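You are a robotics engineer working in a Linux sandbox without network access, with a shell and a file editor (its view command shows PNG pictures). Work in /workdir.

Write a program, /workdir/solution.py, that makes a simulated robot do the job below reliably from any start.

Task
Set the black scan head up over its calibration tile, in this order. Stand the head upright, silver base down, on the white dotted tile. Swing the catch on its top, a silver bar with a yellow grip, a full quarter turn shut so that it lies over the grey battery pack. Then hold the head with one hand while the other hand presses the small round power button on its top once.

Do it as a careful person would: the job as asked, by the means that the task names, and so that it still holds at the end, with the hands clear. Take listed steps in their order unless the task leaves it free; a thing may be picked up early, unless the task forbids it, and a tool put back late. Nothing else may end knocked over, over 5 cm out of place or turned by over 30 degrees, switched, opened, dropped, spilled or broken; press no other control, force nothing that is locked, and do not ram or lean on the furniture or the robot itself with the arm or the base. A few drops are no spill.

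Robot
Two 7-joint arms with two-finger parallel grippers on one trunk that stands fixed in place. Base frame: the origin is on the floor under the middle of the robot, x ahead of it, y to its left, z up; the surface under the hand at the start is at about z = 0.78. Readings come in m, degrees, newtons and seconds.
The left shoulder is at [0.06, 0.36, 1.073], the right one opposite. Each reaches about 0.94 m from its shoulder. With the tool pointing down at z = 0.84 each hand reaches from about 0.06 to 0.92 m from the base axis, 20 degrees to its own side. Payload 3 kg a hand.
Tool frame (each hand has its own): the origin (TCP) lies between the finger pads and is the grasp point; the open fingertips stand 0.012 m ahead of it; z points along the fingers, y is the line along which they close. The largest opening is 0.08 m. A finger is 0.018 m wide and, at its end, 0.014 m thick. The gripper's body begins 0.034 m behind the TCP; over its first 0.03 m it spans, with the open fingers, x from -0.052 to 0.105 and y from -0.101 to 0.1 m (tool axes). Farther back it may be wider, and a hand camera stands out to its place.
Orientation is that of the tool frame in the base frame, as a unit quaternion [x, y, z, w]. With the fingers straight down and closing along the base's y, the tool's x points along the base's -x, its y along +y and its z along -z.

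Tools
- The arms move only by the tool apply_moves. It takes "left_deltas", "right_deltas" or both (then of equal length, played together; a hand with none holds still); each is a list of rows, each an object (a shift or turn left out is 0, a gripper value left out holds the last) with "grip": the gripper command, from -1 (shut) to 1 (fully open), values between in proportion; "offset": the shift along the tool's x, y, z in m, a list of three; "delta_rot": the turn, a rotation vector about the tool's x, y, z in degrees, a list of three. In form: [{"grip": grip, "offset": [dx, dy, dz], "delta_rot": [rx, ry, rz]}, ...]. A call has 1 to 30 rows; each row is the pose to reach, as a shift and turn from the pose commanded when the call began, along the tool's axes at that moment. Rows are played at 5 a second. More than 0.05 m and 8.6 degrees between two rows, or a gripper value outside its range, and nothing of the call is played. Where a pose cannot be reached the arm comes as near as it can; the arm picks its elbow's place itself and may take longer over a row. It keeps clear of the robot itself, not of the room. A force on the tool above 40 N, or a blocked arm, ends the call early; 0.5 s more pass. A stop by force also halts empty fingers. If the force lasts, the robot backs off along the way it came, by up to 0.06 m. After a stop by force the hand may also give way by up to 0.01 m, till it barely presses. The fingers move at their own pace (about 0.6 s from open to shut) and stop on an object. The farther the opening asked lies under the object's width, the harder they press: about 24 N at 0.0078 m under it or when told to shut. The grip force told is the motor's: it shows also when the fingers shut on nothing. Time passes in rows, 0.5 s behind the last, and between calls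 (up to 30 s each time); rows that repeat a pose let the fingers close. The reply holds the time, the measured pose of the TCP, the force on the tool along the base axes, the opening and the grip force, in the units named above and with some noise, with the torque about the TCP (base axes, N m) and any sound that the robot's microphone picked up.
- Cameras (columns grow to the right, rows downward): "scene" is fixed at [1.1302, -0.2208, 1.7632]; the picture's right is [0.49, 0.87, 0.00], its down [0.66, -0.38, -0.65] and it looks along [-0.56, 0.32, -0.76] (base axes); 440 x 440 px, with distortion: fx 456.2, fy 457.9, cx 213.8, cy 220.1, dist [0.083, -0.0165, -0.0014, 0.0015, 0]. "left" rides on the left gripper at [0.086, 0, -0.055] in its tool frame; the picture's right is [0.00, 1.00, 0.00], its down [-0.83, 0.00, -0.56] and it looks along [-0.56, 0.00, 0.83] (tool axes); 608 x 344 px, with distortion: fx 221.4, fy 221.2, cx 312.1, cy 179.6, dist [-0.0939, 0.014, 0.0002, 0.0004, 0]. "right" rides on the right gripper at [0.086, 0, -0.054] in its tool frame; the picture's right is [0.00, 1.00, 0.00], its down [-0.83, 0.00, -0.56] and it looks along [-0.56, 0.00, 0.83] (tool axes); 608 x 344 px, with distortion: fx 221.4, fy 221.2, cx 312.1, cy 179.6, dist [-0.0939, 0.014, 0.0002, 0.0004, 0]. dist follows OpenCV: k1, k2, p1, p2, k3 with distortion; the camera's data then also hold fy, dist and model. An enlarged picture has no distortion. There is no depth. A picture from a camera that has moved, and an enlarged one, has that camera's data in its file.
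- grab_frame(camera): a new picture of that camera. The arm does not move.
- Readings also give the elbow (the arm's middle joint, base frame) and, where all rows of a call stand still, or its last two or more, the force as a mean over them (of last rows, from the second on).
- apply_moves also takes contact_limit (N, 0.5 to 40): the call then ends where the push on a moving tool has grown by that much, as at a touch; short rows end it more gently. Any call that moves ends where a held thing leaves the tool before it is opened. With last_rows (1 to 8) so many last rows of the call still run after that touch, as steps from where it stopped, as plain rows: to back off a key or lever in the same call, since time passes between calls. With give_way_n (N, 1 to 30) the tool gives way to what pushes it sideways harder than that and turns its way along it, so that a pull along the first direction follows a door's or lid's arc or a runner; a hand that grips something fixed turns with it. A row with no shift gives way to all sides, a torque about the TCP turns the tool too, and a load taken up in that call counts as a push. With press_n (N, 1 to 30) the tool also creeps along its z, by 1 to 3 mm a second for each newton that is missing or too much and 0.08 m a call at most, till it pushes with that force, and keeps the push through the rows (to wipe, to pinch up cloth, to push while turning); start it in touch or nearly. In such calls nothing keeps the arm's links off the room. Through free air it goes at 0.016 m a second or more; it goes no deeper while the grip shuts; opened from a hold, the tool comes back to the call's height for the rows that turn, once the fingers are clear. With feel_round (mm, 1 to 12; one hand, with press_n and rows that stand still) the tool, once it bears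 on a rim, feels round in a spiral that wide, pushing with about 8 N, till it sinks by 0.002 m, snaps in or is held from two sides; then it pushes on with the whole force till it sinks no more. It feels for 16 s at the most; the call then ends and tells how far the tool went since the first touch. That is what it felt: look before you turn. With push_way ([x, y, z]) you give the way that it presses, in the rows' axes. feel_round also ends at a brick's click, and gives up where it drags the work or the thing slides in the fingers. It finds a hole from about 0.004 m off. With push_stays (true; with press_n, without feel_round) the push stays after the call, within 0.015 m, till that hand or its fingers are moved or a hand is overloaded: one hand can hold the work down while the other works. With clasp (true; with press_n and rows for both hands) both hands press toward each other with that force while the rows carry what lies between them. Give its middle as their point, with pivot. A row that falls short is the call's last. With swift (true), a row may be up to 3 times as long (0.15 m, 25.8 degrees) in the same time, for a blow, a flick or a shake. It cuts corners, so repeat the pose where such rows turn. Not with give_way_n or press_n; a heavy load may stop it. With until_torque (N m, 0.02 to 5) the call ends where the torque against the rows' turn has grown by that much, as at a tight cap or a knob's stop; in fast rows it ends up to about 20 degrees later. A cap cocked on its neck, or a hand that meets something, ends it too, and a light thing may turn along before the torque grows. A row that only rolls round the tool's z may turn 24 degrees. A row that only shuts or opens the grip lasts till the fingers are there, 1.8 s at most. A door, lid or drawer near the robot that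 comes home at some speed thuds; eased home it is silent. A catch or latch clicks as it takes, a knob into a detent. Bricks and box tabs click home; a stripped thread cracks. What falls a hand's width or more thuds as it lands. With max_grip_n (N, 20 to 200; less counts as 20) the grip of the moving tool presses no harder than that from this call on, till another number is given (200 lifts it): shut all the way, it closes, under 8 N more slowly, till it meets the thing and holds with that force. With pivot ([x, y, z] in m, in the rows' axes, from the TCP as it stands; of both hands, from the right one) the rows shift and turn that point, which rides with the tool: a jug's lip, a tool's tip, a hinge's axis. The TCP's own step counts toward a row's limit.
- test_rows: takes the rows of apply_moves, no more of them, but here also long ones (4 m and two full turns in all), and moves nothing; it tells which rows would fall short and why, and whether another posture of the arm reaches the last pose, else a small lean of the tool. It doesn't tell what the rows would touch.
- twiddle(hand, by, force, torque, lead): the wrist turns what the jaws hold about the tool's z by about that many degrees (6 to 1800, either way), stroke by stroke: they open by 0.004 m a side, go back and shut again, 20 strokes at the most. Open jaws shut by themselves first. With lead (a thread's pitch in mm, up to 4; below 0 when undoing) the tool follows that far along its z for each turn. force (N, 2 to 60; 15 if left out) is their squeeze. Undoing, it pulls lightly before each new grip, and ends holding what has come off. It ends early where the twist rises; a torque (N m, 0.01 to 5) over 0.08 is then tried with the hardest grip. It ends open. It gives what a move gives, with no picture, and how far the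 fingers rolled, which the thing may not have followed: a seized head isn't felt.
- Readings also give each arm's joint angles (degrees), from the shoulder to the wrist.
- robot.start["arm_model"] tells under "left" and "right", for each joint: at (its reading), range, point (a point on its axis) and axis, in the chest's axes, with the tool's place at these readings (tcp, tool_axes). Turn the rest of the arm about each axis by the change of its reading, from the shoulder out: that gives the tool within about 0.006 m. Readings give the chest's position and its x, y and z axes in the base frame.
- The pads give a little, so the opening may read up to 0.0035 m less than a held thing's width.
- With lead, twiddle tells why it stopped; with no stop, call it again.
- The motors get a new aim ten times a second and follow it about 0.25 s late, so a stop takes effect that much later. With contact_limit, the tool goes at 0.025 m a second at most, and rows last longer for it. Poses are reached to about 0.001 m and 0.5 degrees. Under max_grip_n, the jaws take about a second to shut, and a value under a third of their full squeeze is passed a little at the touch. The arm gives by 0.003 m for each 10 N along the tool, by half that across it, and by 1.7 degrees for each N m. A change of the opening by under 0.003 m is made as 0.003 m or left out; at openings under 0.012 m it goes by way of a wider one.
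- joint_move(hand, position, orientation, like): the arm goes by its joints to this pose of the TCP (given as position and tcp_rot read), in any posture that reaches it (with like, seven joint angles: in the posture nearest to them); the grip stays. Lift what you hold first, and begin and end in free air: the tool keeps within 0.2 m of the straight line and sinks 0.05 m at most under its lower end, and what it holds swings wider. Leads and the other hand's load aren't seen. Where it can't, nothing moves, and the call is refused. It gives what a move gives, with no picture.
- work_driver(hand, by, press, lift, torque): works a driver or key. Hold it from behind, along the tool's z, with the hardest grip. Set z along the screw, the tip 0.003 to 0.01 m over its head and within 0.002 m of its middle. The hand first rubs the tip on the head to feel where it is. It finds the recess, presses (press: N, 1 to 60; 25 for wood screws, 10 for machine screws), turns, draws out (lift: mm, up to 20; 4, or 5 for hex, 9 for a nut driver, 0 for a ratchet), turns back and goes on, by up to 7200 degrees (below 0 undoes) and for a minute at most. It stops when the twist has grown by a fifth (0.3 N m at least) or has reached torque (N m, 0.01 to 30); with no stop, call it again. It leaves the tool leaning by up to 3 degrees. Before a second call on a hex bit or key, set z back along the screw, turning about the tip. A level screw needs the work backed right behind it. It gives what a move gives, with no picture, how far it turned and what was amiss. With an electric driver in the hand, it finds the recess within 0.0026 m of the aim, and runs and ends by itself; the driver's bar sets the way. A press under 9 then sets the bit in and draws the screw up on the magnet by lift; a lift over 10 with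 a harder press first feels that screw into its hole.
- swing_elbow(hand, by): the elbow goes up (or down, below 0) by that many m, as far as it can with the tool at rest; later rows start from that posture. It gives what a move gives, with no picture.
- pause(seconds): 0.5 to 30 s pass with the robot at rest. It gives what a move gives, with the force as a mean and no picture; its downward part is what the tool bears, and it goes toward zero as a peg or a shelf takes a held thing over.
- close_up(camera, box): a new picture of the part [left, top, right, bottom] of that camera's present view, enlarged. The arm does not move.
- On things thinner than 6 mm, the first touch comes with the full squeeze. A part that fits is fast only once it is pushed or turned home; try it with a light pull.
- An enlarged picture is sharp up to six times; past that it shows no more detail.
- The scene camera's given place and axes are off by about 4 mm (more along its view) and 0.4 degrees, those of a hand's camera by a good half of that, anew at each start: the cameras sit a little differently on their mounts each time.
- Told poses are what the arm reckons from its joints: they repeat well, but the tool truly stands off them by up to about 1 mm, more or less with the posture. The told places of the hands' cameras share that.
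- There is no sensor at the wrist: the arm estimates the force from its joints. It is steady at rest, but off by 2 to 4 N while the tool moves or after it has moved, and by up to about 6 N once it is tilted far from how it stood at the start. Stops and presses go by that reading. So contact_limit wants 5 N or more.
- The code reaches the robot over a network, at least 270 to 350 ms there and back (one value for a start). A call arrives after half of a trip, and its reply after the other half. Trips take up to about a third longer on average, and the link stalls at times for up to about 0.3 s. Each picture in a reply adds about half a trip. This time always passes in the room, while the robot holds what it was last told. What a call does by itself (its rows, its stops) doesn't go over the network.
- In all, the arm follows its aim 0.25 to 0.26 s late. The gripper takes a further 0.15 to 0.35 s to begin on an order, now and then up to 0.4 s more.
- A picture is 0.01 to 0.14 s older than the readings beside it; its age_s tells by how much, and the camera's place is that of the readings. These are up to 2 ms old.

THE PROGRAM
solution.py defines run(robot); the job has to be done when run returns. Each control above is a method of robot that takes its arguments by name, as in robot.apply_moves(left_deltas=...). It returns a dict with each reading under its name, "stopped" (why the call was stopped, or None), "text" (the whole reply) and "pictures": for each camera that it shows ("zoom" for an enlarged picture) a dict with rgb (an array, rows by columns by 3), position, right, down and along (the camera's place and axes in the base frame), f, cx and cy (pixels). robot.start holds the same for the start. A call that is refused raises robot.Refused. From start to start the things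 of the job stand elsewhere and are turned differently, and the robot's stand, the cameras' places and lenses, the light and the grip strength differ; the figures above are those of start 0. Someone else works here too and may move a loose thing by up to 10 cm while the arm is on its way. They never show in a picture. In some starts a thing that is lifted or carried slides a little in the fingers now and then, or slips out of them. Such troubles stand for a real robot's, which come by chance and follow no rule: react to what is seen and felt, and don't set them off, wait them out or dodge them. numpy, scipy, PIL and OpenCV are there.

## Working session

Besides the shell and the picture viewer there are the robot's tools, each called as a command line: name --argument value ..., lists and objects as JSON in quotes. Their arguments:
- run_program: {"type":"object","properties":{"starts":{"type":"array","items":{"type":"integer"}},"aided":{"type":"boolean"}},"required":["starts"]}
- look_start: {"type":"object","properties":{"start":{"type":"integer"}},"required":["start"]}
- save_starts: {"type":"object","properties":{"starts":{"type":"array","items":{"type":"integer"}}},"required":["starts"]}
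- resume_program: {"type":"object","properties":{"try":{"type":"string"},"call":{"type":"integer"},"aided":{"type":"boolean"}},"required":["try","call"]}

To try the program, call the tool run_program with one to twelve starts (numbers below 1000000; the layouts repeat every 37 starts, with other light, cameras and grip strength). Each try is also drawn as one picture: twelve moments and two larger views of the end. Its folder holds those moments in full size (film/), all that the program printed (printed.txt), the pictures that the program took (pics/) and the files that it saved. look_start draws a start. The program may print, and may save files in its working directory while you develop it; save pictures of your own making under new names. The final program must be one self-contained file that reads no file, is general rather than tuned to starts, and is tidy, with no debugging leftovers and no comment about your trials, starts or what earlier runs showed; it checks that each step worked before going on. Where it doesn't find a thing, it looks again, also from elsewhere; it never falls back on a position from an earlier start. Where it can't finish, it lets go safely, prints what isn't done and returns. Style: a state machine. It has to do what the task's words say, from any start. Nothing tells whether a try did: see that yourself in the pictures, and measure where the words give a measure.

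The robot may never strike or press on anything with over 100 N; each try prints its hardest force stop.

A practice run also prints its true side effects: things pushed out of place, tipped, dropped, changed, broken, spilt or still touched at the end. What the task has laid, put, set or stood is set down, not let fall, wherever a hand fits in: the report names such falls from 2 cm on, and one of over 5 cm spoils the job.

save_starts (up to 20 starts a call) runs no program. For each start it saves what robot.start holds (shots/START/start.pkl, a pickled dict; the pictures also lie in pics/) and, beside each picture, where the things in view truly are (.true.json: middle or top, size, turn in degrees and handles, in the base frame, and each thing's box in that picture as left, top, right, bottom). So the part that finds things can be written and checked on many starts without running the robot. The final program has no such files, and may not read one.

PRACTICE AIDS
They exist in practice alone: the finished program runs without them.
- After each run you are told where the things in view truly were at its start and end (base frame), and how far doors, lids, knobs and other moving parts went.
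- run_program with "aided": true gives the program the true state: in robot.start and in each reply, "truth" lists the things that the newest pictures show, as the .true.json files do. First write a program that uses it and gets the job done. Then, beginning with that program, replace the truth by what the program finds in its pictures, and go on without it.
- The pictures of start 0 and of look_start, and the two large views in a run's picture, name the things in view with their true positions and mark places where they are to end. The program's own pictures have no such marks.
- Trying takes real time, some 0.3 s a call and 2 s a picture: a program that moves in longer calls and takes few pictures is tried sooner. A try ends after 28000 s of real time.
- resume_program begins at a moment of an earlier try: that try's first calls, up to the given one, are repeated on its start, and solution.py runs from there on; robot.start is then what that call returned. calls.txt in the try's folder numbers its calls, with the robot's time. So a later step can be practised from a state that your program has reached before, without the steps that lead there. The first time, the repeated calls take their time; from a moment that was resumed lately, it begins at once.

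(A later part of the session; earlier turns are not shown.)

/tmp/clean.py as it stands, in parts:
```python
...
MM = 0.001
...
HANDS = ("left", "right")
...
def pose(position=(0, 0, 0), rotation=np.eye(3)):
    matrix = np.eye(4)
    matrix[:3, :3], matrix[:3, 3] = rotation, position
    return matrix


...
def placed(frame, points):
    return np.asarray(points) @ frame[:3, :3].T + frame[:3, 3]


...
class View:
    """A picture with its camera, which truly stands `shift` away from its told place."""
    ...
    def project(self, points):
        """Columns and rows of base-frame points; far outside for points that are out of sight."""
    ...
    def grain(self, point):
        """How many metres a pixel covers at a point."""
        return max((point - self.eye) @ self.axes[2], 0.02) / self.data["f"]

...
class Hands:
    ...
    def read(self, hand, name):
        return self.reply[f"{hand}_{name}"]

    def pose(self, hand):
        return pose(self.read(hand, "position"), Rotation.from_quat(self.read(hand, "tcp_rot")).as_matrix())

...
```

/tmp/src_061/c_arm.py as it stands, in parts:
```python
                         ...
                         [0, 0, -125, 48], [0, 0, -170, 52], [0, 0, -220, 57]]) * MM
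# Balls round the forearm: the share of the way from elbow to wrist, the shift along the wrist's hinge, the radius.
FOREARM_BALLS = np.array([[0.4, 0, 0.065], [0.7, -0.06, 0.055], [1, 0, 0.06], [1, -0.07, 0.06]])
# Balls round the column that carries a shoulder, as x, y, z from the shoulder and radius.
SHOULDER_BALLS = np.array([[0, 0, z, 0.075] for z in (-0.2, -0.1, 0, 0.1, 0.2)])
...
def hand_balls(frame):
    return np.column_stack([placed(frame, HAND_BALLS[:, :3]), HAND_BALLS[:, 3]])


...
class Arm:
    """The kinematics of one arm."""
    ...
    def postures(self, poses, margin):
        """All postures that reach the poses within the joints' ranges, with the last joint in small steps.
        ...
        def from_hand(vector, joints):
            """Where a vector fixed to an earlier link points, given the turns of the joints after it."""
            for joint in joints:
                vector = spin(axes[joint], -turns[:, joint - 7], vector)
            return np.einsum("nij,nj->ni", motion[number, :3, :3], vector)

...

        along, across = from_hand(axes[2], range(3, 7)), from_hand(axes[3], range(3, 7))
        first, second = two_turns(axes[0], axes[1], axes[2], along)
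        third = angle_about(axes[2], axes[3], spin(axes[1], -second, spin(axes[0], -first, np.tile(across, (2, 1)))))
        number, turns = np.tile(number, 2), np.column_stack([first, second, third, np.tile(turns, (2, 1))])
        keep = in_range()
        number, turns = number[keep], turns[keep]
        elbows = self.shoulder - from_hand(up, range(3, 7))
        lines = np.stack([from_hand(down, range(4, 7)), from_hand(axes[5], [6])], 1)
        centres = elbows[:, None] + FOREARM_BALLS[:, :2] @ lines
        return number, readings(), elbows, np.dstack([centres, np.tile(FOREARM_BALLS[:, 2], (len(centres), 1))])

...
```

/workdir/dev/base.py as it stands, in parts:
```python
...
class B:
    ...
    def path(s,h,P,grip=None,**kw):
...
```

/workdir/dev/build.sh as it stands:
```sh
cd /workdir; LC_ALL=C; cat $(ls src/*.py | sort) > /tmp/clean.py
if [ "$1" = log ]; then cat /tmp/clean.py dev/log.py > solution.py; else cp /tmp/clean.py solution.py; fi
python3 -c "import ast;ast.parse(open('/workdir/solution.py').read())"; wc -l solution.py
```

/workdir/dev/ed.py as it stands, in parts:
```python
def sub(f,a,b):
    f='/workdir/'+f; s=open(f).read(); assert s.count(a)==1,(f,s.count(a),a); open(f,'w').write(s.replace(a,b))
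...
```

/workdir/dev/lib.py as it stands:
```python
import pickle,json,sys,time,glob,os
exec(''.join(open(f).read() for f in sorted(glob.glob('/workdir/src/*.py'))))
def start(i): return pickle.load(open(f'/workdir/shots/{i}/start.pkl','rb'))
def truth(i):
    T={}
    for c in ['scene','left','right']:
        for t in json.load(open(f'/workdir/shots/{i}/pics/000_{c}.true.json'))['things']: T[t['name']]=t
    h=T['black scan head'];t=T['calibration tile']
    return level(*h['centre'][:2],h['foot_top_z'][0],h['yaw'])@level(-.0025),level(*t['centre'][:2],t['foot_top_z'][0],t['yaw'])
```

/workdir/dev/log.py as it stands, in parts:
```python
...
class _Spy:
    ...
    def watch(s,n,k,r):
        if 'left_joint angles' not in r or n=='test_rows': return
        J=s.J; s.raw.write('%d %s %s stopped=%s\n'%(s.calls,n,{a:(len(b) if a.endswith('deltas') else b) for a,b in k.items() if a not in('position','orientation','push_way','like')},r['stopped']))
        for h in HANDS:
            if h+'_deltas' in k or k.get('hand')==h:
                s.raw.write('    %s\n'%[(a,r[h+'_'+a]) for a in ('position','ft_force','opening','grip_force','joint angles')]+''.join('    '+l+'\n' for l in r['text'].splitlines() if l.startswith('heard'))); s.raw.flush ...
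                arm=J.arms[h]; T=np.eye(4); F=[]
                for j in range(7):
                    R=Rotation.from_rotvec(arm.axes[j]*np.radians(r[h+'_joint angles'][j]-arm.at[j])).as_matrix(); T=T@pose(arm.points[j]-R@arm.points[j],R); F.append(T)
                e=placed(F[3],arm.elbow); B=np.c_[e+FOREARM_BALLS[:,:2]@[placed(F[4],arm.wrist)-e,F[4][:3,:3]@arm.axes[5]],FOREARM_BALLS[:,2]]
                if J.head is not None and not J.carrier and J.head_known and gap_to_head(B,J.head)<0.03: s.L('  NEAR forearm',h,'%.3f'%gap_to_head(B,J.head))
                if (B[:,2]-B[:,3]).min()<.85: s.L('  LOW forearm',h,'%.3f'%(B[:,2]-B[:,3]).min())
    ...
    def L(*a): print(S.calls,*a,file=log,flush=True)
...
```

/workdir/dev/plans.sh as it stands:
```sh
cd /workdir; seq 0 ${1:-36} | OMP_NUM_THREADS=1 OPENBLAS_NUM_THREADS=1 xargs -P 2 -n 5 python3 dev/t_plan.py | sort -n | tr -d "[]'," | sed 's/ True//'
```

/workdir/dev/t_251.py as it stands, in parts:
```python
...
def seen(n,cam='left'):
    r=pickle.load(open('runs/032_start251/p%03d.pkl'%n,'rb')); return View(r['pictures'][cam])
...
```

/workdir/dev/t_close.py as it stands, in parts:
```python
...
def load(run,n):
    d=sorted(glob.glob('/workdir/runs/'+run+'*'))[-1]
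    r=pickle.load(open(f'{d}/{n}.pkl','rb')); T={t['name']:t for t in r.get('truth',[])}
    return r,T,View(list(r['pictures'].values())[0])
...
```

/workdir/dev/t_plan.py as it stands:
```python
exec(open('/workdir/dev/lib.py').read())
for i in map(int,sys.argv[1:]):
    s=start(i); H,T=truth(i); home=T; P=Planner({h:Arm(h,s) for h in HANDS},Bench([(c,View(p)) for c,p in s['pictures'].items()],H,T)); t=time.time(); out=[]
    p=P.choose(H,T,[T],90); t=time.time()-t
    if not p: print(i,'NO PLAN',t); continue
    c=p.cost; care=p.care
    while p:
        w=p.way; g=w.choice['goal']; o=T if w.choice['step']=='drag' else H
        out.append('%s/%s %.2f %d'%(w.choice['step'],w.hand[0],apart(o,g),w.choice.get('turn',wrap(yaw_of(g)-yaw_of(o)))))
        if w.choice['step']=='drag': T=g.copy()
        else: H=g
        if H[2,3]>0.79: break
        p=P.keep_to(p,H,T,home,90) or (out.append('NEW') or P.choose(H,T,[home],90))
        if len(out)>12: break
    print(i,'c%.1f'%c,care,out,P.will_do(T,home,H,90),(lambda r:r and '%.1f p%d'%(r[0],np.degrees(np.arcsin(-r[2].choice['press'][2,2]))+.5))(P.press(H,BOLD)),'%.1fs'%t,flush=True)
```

```bash
cd /workdir && python3 - <<'EOF'
exec(open('/workdir/dev/ed.py').read())
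sub('src/c_arm.py','''# Balls round the forearm: the share of the way from elbow to wrist, the shift along the wrist's hinge, the radius.
FOREARM_BALLS = np.array([[0.4, 0, 0.065], [0.7, -0.06, 0.055], [1, 0, 0.06], [1, -0.07, 0.06]])
''','''# Balls round the cranked forearm: the shifts from the wrist along the forearm and along the wrist's hinge, the radius.
FOREARM_BALLS = np.array([[-270, 0, 62], [-205, 22, 58], [-145, 68, 42], [-100, 85, 36], [-55, 88, 40],
                          [0, 75, 57], [0, 0, 58]]) * MM
''')
sub('src/c_arm.py','''        lines = np.stack([from_hand(down, range(4, 7)), from_hand(axes[5], [6])], 1)
        centres = elbows[:, None] + FOREARM_BALLS[:, :2] @ lines
''','''        lines = np.stack([from_hand(axes[4], [5, 6]), from_hand(axes[5], [6])], 1)
        centres = (elbows + from_hand(down, range(4, 7)))[:, None] + FOREARM_BALLS[:, :2] @ lines
''')
sub('dev/log.py',"B=np.c_[e+FOREARM_BALLS[:,:2]@[placed(F[4],arm.wrist)-e,F[4][:3,:3]@arm.axes[5]],FOREARM_BALLS[:,2]]","B=np.c_[placed(F[4],arm.wrist)+FOREARM_BALLS[:,:2]@[F[4][:3,:3]@arm.axes[4],F[4][:3,:3]@arm.axes[5]],FOREARM_BALLS[:,2]]")
sub('dev/log.py',"        J=s.J; s.raw.write(","""        hard=[l for l in r['text'].splitlines() if l.startswith(('hardest press','stops so far'))]
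        if hard!=s.__dict__.get('hard',[]) and hard: s.hard=hard; s.L('  HARD',n,hard)
        J=s.J; s.raw.write(""")
EOF
cat > dev/t_fore3.py <<'EOF'
exec(open('/workdir/dev/lib.py').read())
o=pickle.load(open('/workdir/runs/075_start353/o.pkl','rb'))
ims=[]
def draw(v,s,arms,size=700):
    im=v.rgb[...,::-1].astype(np.uint8).copy(); k=size/im.shape[0]; im=cv2.resize(im,None,fx=k,fy=k,interpolation=cv2.INTER_CUBIC)
    for h in HANDS:
        arm=arms[h]; T=pose(s[h+'_position'],Rotation.from_quat(s[h+'_tcp_rot']).as_matrix())
        n,j,e,b=arm.postures([T],0); i=abs(j-s[h+'_joint angles']).max(1).argmin(); print(h,abs(j[i]-s[h+'_joint angles']).max())
        for BB,c in ((b[i],(0,255,0)),(hand_balls(T),(255,128,0))):
            for q in BB:
                p=v.project(q[None,:3])[0]*k; cv2.circle(im,tuple(p.astype(int)),int(q[3]/v.grain(q[:3])*k),c,1)
    ims.append(im)
s=start(20); A={h:Arm(h,s) for h in HANDS}
draw(View(o[1]['pictures']['zoom']),o[0],A)
for i in (0,5):
    s=start(i); draw(View(s['pictures']['scene']),s,{h:Arm(h,s) for h in HANDS})
cv2.imwrite('/workdir/dev/v.png',np.hstack(ims))
EOF
python3 dev/t_fore3.py
```

```text
left 0.7594790294327991
right 2.280487700608873
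left 7.612990479187157
right 6.490488325604508
left 3.1138803981949534
right 3.3420880873393983
```

View /workdir/dev/v.png

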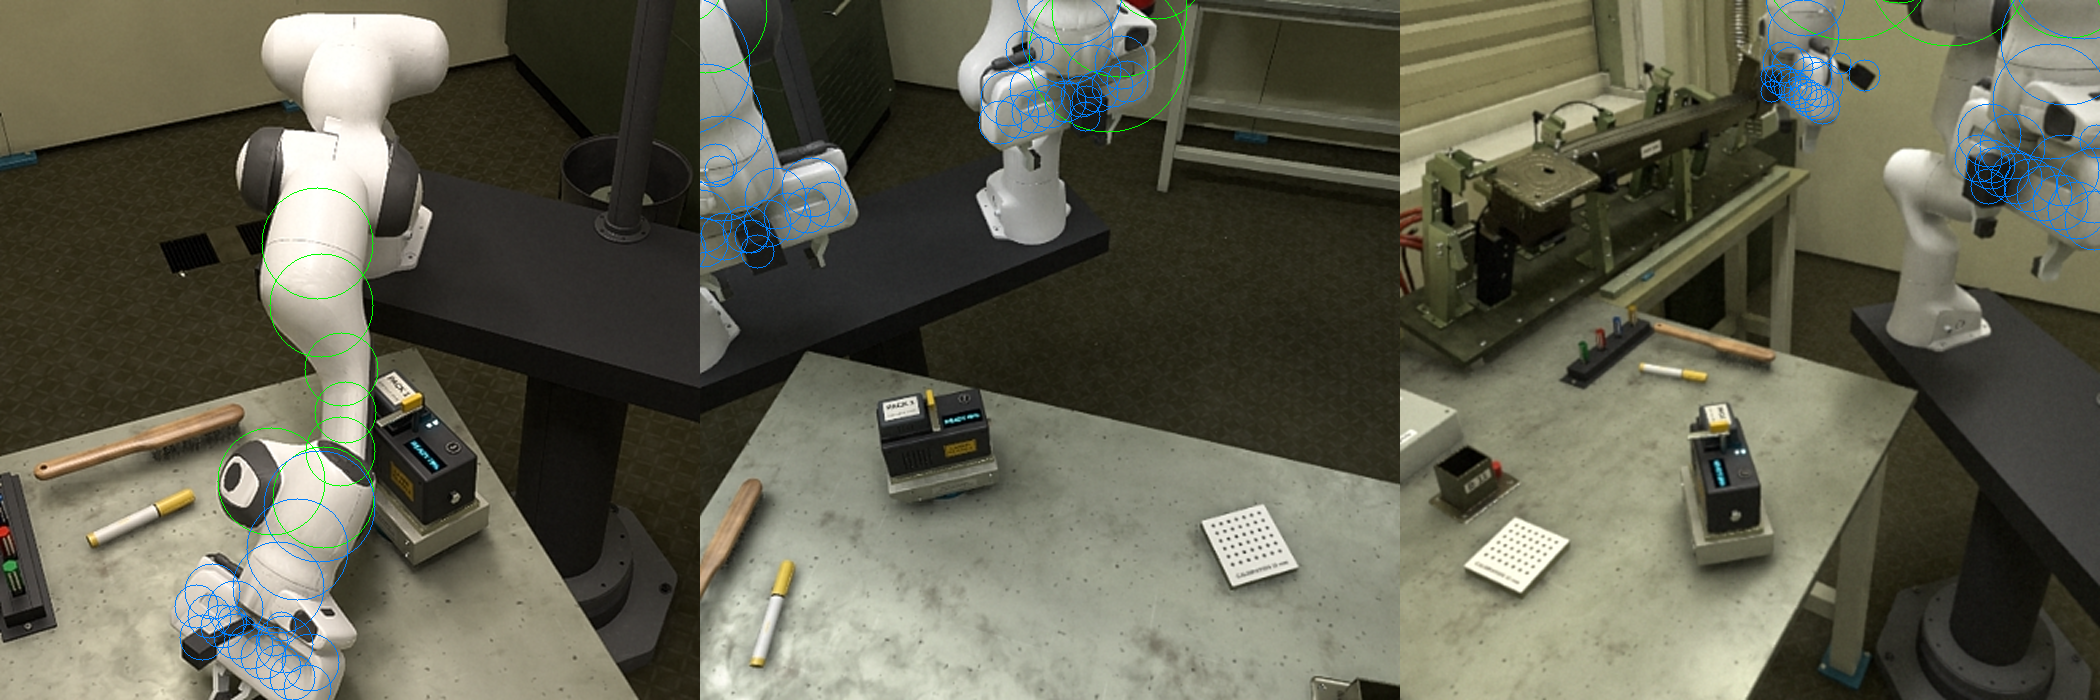

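```bash
cd /workdir && cat > dev/t_fore4.py <<'EOF'
exec(open('/workdir/dev/t_fore3.py').read().split("s=start(20)")[0])
n=0; seen=set()
for f in sorted(glob.glob('/workdir/runs/05*/p*.pkl')):
    r=pickle.load(open(f,'rb'))
    if 'scene' in r['pictures'] and 'left_position' in r and r['left_position'][2]<1.0:
        d=f.split('/')[-2]; i=int(d.split('start')[1])
        if d in seen or not os.path.exists(f'/workdir/shots/{i}/start.pkl'): continue
        seen.add(d); s=start(i); draw(View(r['pictures']['scene']),r,{h:Arm(h,s) for h in HANDS},600); n+=1
        if n==3: break
cv2.imwrite('/workdir/dev/v.png',np.hstack(ims))
EOF
python3 dev/t_fore4.py; sh dev/plans.sh > /tmp/plans_new.txt; diff /tmp/plans_old.txt /tmp/plans_new.txt | grep '^>' | cut -c3-
```

```text
0 c10.4 0.25 drag/l 0.21 32 carry/l 0.29 36 0.7 p30 9.7s
1 c1.1 1.0 carry/r 0.29 103 0.6 p40 3.5s
2 NO PLAN 8.370906829833984
3 NO PLAN 6.744629859924316
4 c9.2 0.6 slide/r 0.27 -60 drag/l 0.21 0 carry/r 0.28 11 0.9 p30 11.9s
5 NO PLAN 24.092253923416138
6 c9.5 0.6 carry/r 0.06 -210 drag/l 0.21 20 carry/r 0.37 -15 1.3 p40 10.1s
7 c1.0 1.0 carry/r 0.29 -18 0.5 p40 1.9s
8 c1.7 1.0 carry/l 0.21 56 1.0 p40 0.8s
9 c1.0 1.0 carry/l 0.27 41 0.6 p40 1.8s
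10 c0.9 1.0 carry/l 0.22 19 0.5 p30 2.6s
11 c1.3 1.0 carry/r 0.28 20 0.5 p40 1.2s
12 c5.8 0.6 carry/r 0.00 -59 drag/l 0.03 0 carry/l 0.33 -12 0.8 p30 105.7s
13 c2.2 1.0 carry/r 0.06 60 carry/l 0.36 -106 0.5 p40 9.2s
14 c3.9 1.0 carry/r 0.06 0 drag/r 0.03 0 carry/r 0.26 -5 0.7 p30 7.5s
15 c4.5 1.0 carry/r 0.24 -60 drag/r 0.03 0 carry/l 0.33 44 0.9 p40 10.6s
16 c10.0 0.6 drag/l 0.21 -32 carry/l 0.36 -131 0.9 p30 5.8s
17 c2.4 1.0 drag/r 0.03 0 carry/l 0.29 66 0.5 p40 2.9s
18 c2.3 1.0 slide/r 0.06 -30 carry/l 0.48 35 0.6 p40 5.0s
19 c1.2 1.0 carry/l 0.22 56 0.7 p40 1.8s
20 c8.1 1.0 slide/l 0.13 0 drag/r 0.06 0 NEW drag/r 0.18 10 carry/r 0.21 84 1.1 p30 8.2s
21 c8.5 1.0 carry/r 0.12 30 NEW drag/r 0.06 0 NEW drag/r 0.09 -19 carry/r 0.24 -52 0.7 p30 7.9s
22 c3.7 0.6 slide/l 0.18 -30 carry/r 0.17 0 0.7 p30 189.2s
23 c9.8 1.0 slide/r 0.22 -30 NEW carry/r 0.32 -30 drag/r 0.18 -10 carry/r 0.21 9 1.0 p40 11.7s
24 c6.6 1.0 carry/r 0.13 60 drag/l 0.03 0 carry/l 0.39 90 0.8 p40 11.0s
25 c3.8 1.0 drag/l 0.03 0 carry/l 0.28 46 0.7 p40 8.7s
26 c9.5 0.25 carry/r 0.25 60 drag/l 0.24 10 carry/r 0.38 84 1.0 p40 7.3s
27 c3.0 1.0 slide/r 0.13 30 carry/l 0.32 6 0.8 p40 5.2s
28 c2.8 1.0 carry/r 0.00 -59 carry/l 0.29 12 0.8 p40 5.4s
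29 c9.1 0.25 drag/l 0.06 0 drag/l 0.15 10 carry/l 0.56 202 1.0 p40 36.7s
30 NO PLAN 6.44134783744812
31 c11.6 0.25 drag/l 0.18 -31 carry/l 0.20 7 2.5 p30 13.4s
32 c9.9 0.25 drag/l 0.06 0 drag/l 0.18 0 carry/l 0.40 110 0.9 p40 11.3s
33 c7.8 1.0 carry/l 0.22 0 drag/r 0.15 20 carry/l 0.34 47 0.5 p40 10.4s
34 c3.2 1.0 drag/l 0.03 0 carry/l 0.28 23 0.7 p40 3.7s
35 c1.3 1.0 carry/r 0.19 -10 0.9 p40 2.9s
36 c4.9 1.0 drag/r 0.09 -20 carry/l 0.23 82 0.8 p40 8.4sTraceback (most recent call last):
  File "/workdir/dev/t_fore4.py", line 10, in <module>
    cv2.imwrite('/workdir/dev/v.png',np.hstack(ims))
                                     ~~~~~~~~~^^^^^
    return _nx.concatenate(arrs, 1, dtype=dtype, casting=casting)
           ~~~~~~~~~~~~~~~^^^^^^^^^^^^^^^^^^^^^^^^^^^^^^^^^^^^^^^
ValueError: need at least one array to concatenate
```

View /workdir/dev/v.png

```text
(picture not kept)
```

```bash
cd /workdir && python3 - <<'EOF'
exec(open('/workdir/dev/lib.py').read())
s=start(20)
for h in HANDS:
    a=Arm(h,s); print(a.at,a.range.tolist()); print(a.axes.round(2).tolist())
EOF
cat > solution.py <<'EOF'
import pickle
def run(robot):
    out=[robot.start]
    out.append(robot.grab_frame(camera="scene"))
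    out.append(robot.grab_frame(camera="right"))
    pickle.dump(out,open('o.pkl','wb'))
EOF
grep -c . runs/066_start354/calls.txt; head -40 runs/066_start354/calls.txt | tr '\n' ';'; ls runs | grep -E "start(2|3|30|31|5)$" | tail -20
```

```text
[ 13.99 -18.4    9.84 102.99   3.09  95.14  23.59] [[-164.0, 164.0], [-99.0, 99.0], [-164.0, 164.0], [6.0, 174.0], [-164.0, 164.0], [-33.0, 179.0], [-209.0, 119.0]]
[[0.0, 0.0, -1.0], [0.24, 0.97, 0.0], [0.31, -0.08, -0.95], [0.4, 0.92, 0.05], [-0.91, 0.4, -0.09], [0.4, 0.92, 0.0], [-0.0, -0.0, 1.0]]
[ 5.97  1.75  4.91 89.32 -0.15 88.94 10.86] [[-164.0, 164.0], [-99.0, 99.0], [-164.0, 164.0], [6.0, 174.0], [-164.0, 164.0], [-33.0, 179.0], [-209.0, 119.0]]
[[0.0, 0.0, 1.0], [-0.1, 0.99, 0.0], [0.03, 0.0, 1.0], [-0.19, 0.98, 0.0], [0.98, 0.19, -0.02], [-0.19, 0.98, 0.0], [-0.0, 0.0, -1.0]]
118
1 0.6 s close_up;2 1.4 s close_up;3 2.2 s close_up;4 9.0 s joint_move;5 12.2 s joint_move;6 12.6 s test_rows;7 14.5 s apply_moves;8 14.8 s grab_frame;9 15.3 s close_up;10 18.0 s apply_moves;11 18.4 s grab_frame;12 20.5 s apply_moves;13 23.1 s apply_moves;14 24.8 s apply_moves;15 26.4 s apply_moves;16 28.2 s apply_moves;17 30.0 s apply_moves;18 31.4 s apply_moves;19 34.0 s apply_moves;20 34.3 s grab_frame;21 34.7 s close_up;22 36.8 s apply_moves;23 38.5 s joint_move;24 46.3 s joint_move;25 46.7 s test_rows;26 49.3 s apply_moves;27 49.6 s grab_frame;28 50.1 s close_up;29 52.6 s apply_moves;30 52.9 s grab_frame;31 55.0 s apply_moves;32 57.5 s apply_moves;33 59.2 s apply_moves;34 60.8 s apply_moves;35 62.4 s apply_moves;36 64.7 s apply_moves;37 66.5 s apply_moves;38 66.8 s grab_frame;39 67.3 s close_up;40 69.6 s apply_moves;004_start30
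058_start2
058_start3
```

resume_program --try "066_start353" --call 13

```text
start 353: the program ran to its end; ended at 28 s after 2 calls; force stops 0; side effects: scan head is still touched; picture: runs/076_start353/film.png
truly, at the start (base frame, m): black scan head middle [0.628, -0.065, 0.868], turned 31.0 degrees; calibration tile middle [0.931, -0.084, 0.788], turned -77.0 degrees; pack catch lever middle [0.635, -0.075, 0.964], turned to 90.0 degrees (shut 0.0, open 90.0); scan head power button middle [0.66, -0.024, 0.923], slid to -0.0 (shut 0.0, open 0.002); battery pack middle [0.595, -0.085, 0.939], turned 31.0 degrees
truly, at the end (base frame, m): black scan head middle [0.627, -0.065, 0.868], turned 30.0 degrees; calibration tile middle [0.931, -0.084, 0.788], turned -77.0 degrees; pack catch lever middle [0.635, -0.075, 0.964], turned to 90.0 degrees (shut 0.0, open 90.0); scan head power button middle [0.66, -0.024, 0.923], slid to -0.0 (shut 0.0, open 0.002); battery pack middle [0.595, -0.084, 0.939], turned 30.0 degrees; wire brush middle [0.612, -0.407, 0.8], turned 139.0 degrees; marker pen middle [0.707, -0.354, 0.789], turned 147.0 degrees; large go gauge pin middle [0.866, -0.414, 0.817], turned 135.0 degrees; large no-go gauge pin middle [0.829, -0.451, 0.817], turned 155.0 degrees
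truly, parts that move: pack catch lever turns from 0 (shut) to 90 (open) degrees: 90 at the start, 90 to 90 on the way, 90 at the end; scan head power button slides from 0 (shut) to 2 (open) mm: -0 at the start, -0 to -0 on the way, -0 at the end
```

resume_program --try "066_start354" --call 15

```text
start 354: the program ran to its end; ended at 28 s after 2 calls; force stops 0; side effects: calibration tile was pushed out of place; calibration tile is still touched; picture: runs/077_start354/film.png
truly, at the start (base frame, m): black scan head middle [0.529, -0.017, 0.868], turned -59.0 degrees; calibration tile middle [0.883, 0.013, 0.788], turned -64.0 degrees; pack catch lever middle [0.519, -0.024, 0.964], turned to 90.0 degrees (shut 0.0, open 90.0); scan head power button middle [0.57, -0.049, 0.923], slid to -0.0 (shut 0.0, open 0.002); battery pack middle [0.509, 0.016, 0.939], turned -59.0 degrees
truly, at the end (base frame, m): black scan head middle [0.529, -0.017, 0.868], turned -59.0 degrees; calibration tile middle [0.814, 0.062, 0.788], turned -70.0 degrees; pack catch lever middle [0.519, -0.024, 0.964], turned to 90.0 degrees (shut 0.0, open 90.0); scan head power button middle [0.57, -0.049, 0.923], slid to -0.0 (shut 0.0, open 0.002); red thread cap middle [1.001, -0.125, 0.796], turned -141.0 degrees; welded bracket middle [1.032, -0.099, 0.815], turned -141.0 degrees; red thread cap middle [1.124, 0.233, 0.796], turned -128.0 degrees; battery pack middle [0.509, 0.016, 0.939], turned -59.0 degrees; marker pen middle [0.672, -0.318, 0.789], turned 147.0 degrees; welded bracket middle [1.149, 0.265, 0.815], turned -128.0 degrees; large go gauge pin middle [0.831, -0.378, 0.817], turned 135.0 degrees; emergency stop button middle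 [1.17, -0.202, 0.87], slid to 0.0 (shut 0.0, open 0.008)
truly, parts that move: pack catch lever turns from 0 (shut) to 90 (open) degrees: 90 at the start, 90 to 90 on the way, 90 at the end; scan head power button slides from 0 (shut) to 2 (open) mm: -0 at the start, -0 to -0 on the way, -0 at the end; emergency stop button slides from 0 (shut) to 8 (open) mm: 0 at the start, 0 to 0 on the way, 0 at the end
```

```bash
cd /workdir && cp /tmp/solution_clean.py solution.py; md5sum solution.py; ls runs | tail -2
```

```text
90ab94423c12c2a6ba2ccfaf6f0119a9  solution.py
076_start353
077_start354
```

```bash
cd /workdir && python3 - <<'EOF'
exec(open('/workdir/dev/ed.py').read())
sub('src/c_arm.py','''        lines = np.stack([from_hand(axes[4], [5, 6]), from_hand(axes[5], [6])], 1)
''','''        lines = np.stack([from_hand(axes[4] * np.sign(axes[4] @ down), [5, 6]), from_hand(axes[5], [6])], 1)
''')
sub('dev/log.py',"[F[4][:3,:3]@arm.axes[4],","[F[4][:3,:3]@arm.axes[4]*np.sign(arm.axes[4]@(arm.wrist-arm.elbow)),")
EOF
cat > dev/t_fore4.py <<'EOF'
exec(open('/workdir/dev/t_fore3.py').read().split("s=start(20)")[0])
s=start(20); A={h:Arm(h,s) for h in HANDS}
for d in ('076_start353','077_start354'):
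    o=pickle.load(open(f'/workdir/runs/{d}/o.pkl','rb'))
    draw(View(o[1]['pictures']['scene']),o[0],A,900)
cv2.imwrite('/workdir/dev/v.png',np.hstack(ims))
EOF
python3 dev/t_fore4.py
```

```text
left 3.763024633892929
right 1.2372216271440037
left 0.367003236420959
right 2.4386589495402573
```

View /workdir/dev/v.png

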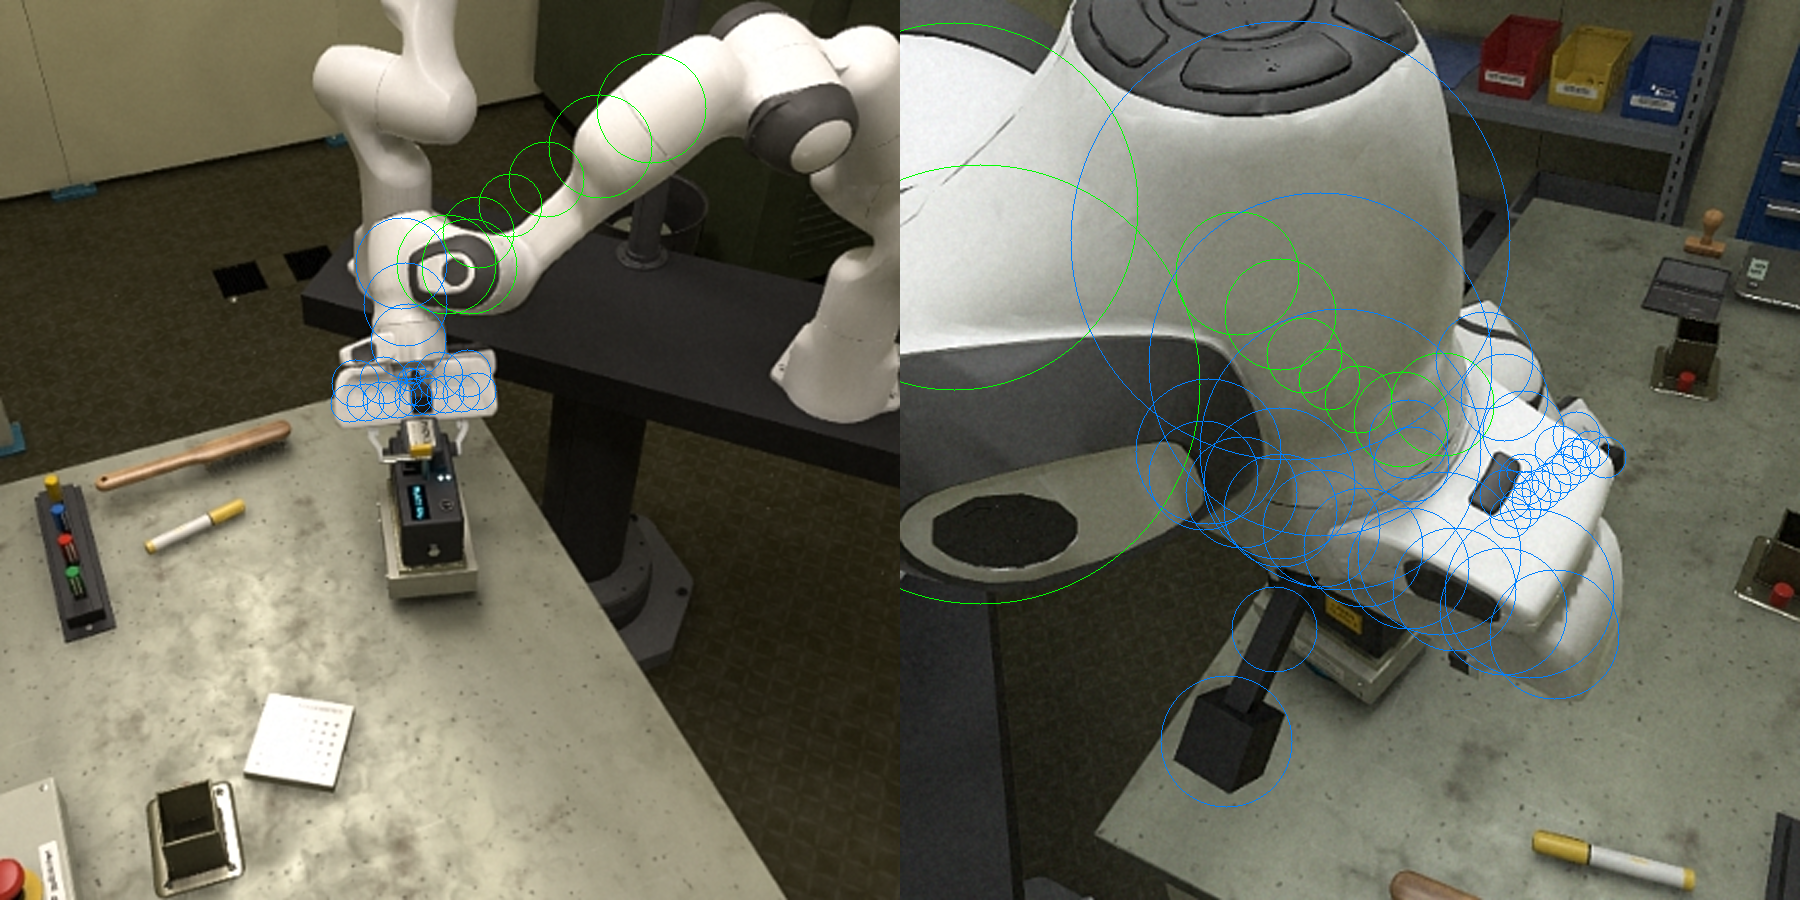

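```bash
cd /workdir && python3 - <<'EOF'
exec(open('/workdir/dev/ed.py').read())
sub('src/c_arm.py','''        lines = np.stack([from_hand(axes[4] * np.sign(axes[4] @ down), [5, 6]), from_hand(axes[5], [6])], 1)
''','''        mirror = np.sign(axes[4] @ down)
        lines = mirror * np.stack([from_hand(axes[4], [5, 6]), from_hand(axes[5], [6])], 1)
''')
sub('dev/log.py',"FOREARM_BALLS[:,:2]@[F[4][:3,:3]@arm.axes[4]*np.sign(arm.axes[4]@(arm.wrist-arm.elbow)),","np.sign(arm.axes[4]@(arm.wrist-arm.elbow))*FOREARM_BALLS[:,:2]@[F[4][:3,:3]@arm.axes[4],")
EOF
sed -i "s/for d in ('076_start353','077_start354')/for d in ('076_start353','075_start353')/; s/o\[1\]\['pictures'\]\['scene'\]/list(o[1]['pictures'].values())[0]/; s/,A,900/,A,700/" dev/t_fore4.py; python3 dev/t_fore4.py;  sh dev/plans.sh > /tmp/plans_new.txt; python3 - <<'EOF'
import re
for a,b in zip(open('/tmp/plans_old.txt'),open('/tmp/plans_new.txt')):
    f=lambda s:re.sub(r' [\d.]+s$','',s.strip())
    if f(a)!=f(b): print('-',a,'+',b,end='',sep='')
EOF
```

```text
left 3.763024633892929
right 1.2372216271440037
left 0.7594790294327991
right 2.280487700608873
-17 c2.6 1.0 drag/r 0.03 0 carry/l 0.29 81 0.8 p40 2.6s
+17 c2.4 1.0 drag/r 0.03 0 carry/l 0.29 66 0.5 p40 2.8s
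-20 c7.9 1.0 slide/l 0.06 30 NEW drag/r 0.06 0 NEW drag/r 0.15 10 carry/r 0.20 -125 0.8 p40 12.9s
+20 c8.0 1.0 slide/l 0.13 0 drag/r 0.06 0 NEW drag/r 0.18 10 carry/r 0.21 84 0.7 p40 7.4s
-23 c7.2 1.0 slide/l 0.22 0 drag/l 0.15 -20 carry/r 0.26 119 0.6 p40 9.1s
+23 c7.2 1.0 slide/r 0.13 -30 drag/l 0.15 -20 carry/r 0.18 -30 0.8 p30 8.7s
```

View /workdir/dev/v.png

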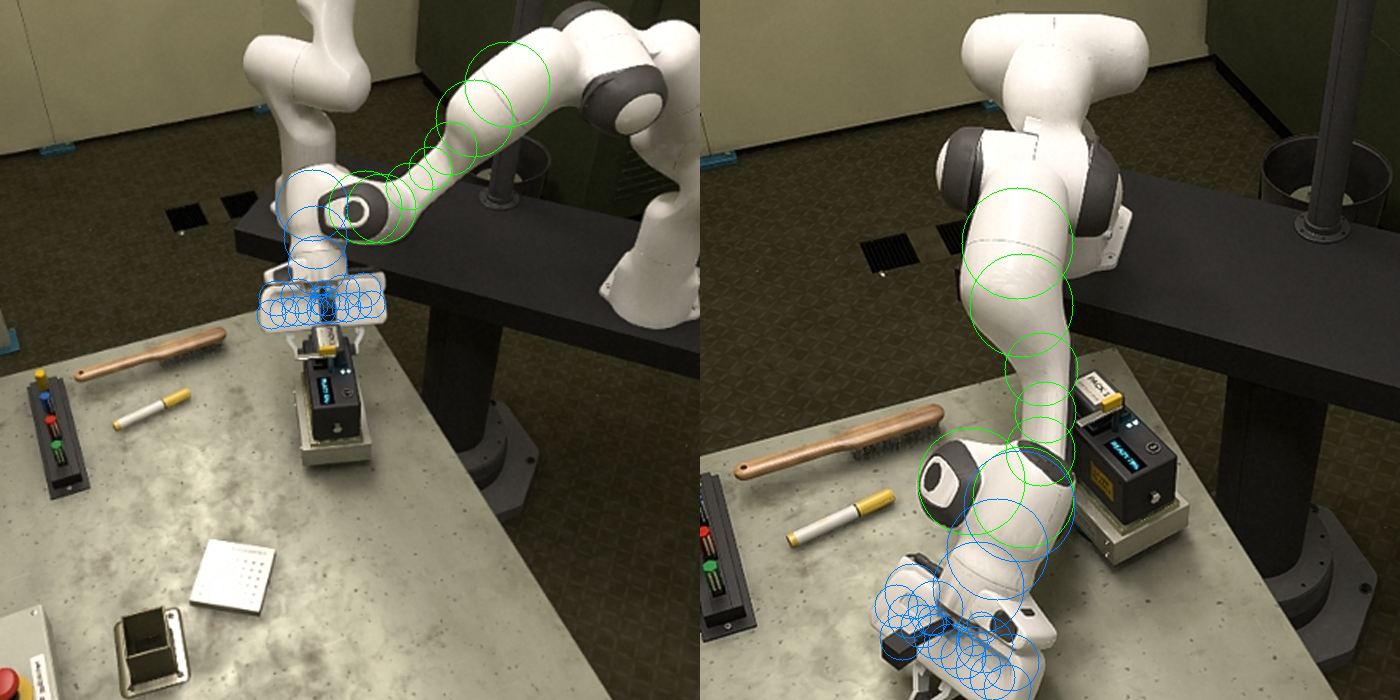

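```bash
cd /workdir && sh dev/build.sh log
```

```text
1819 solution.py
```

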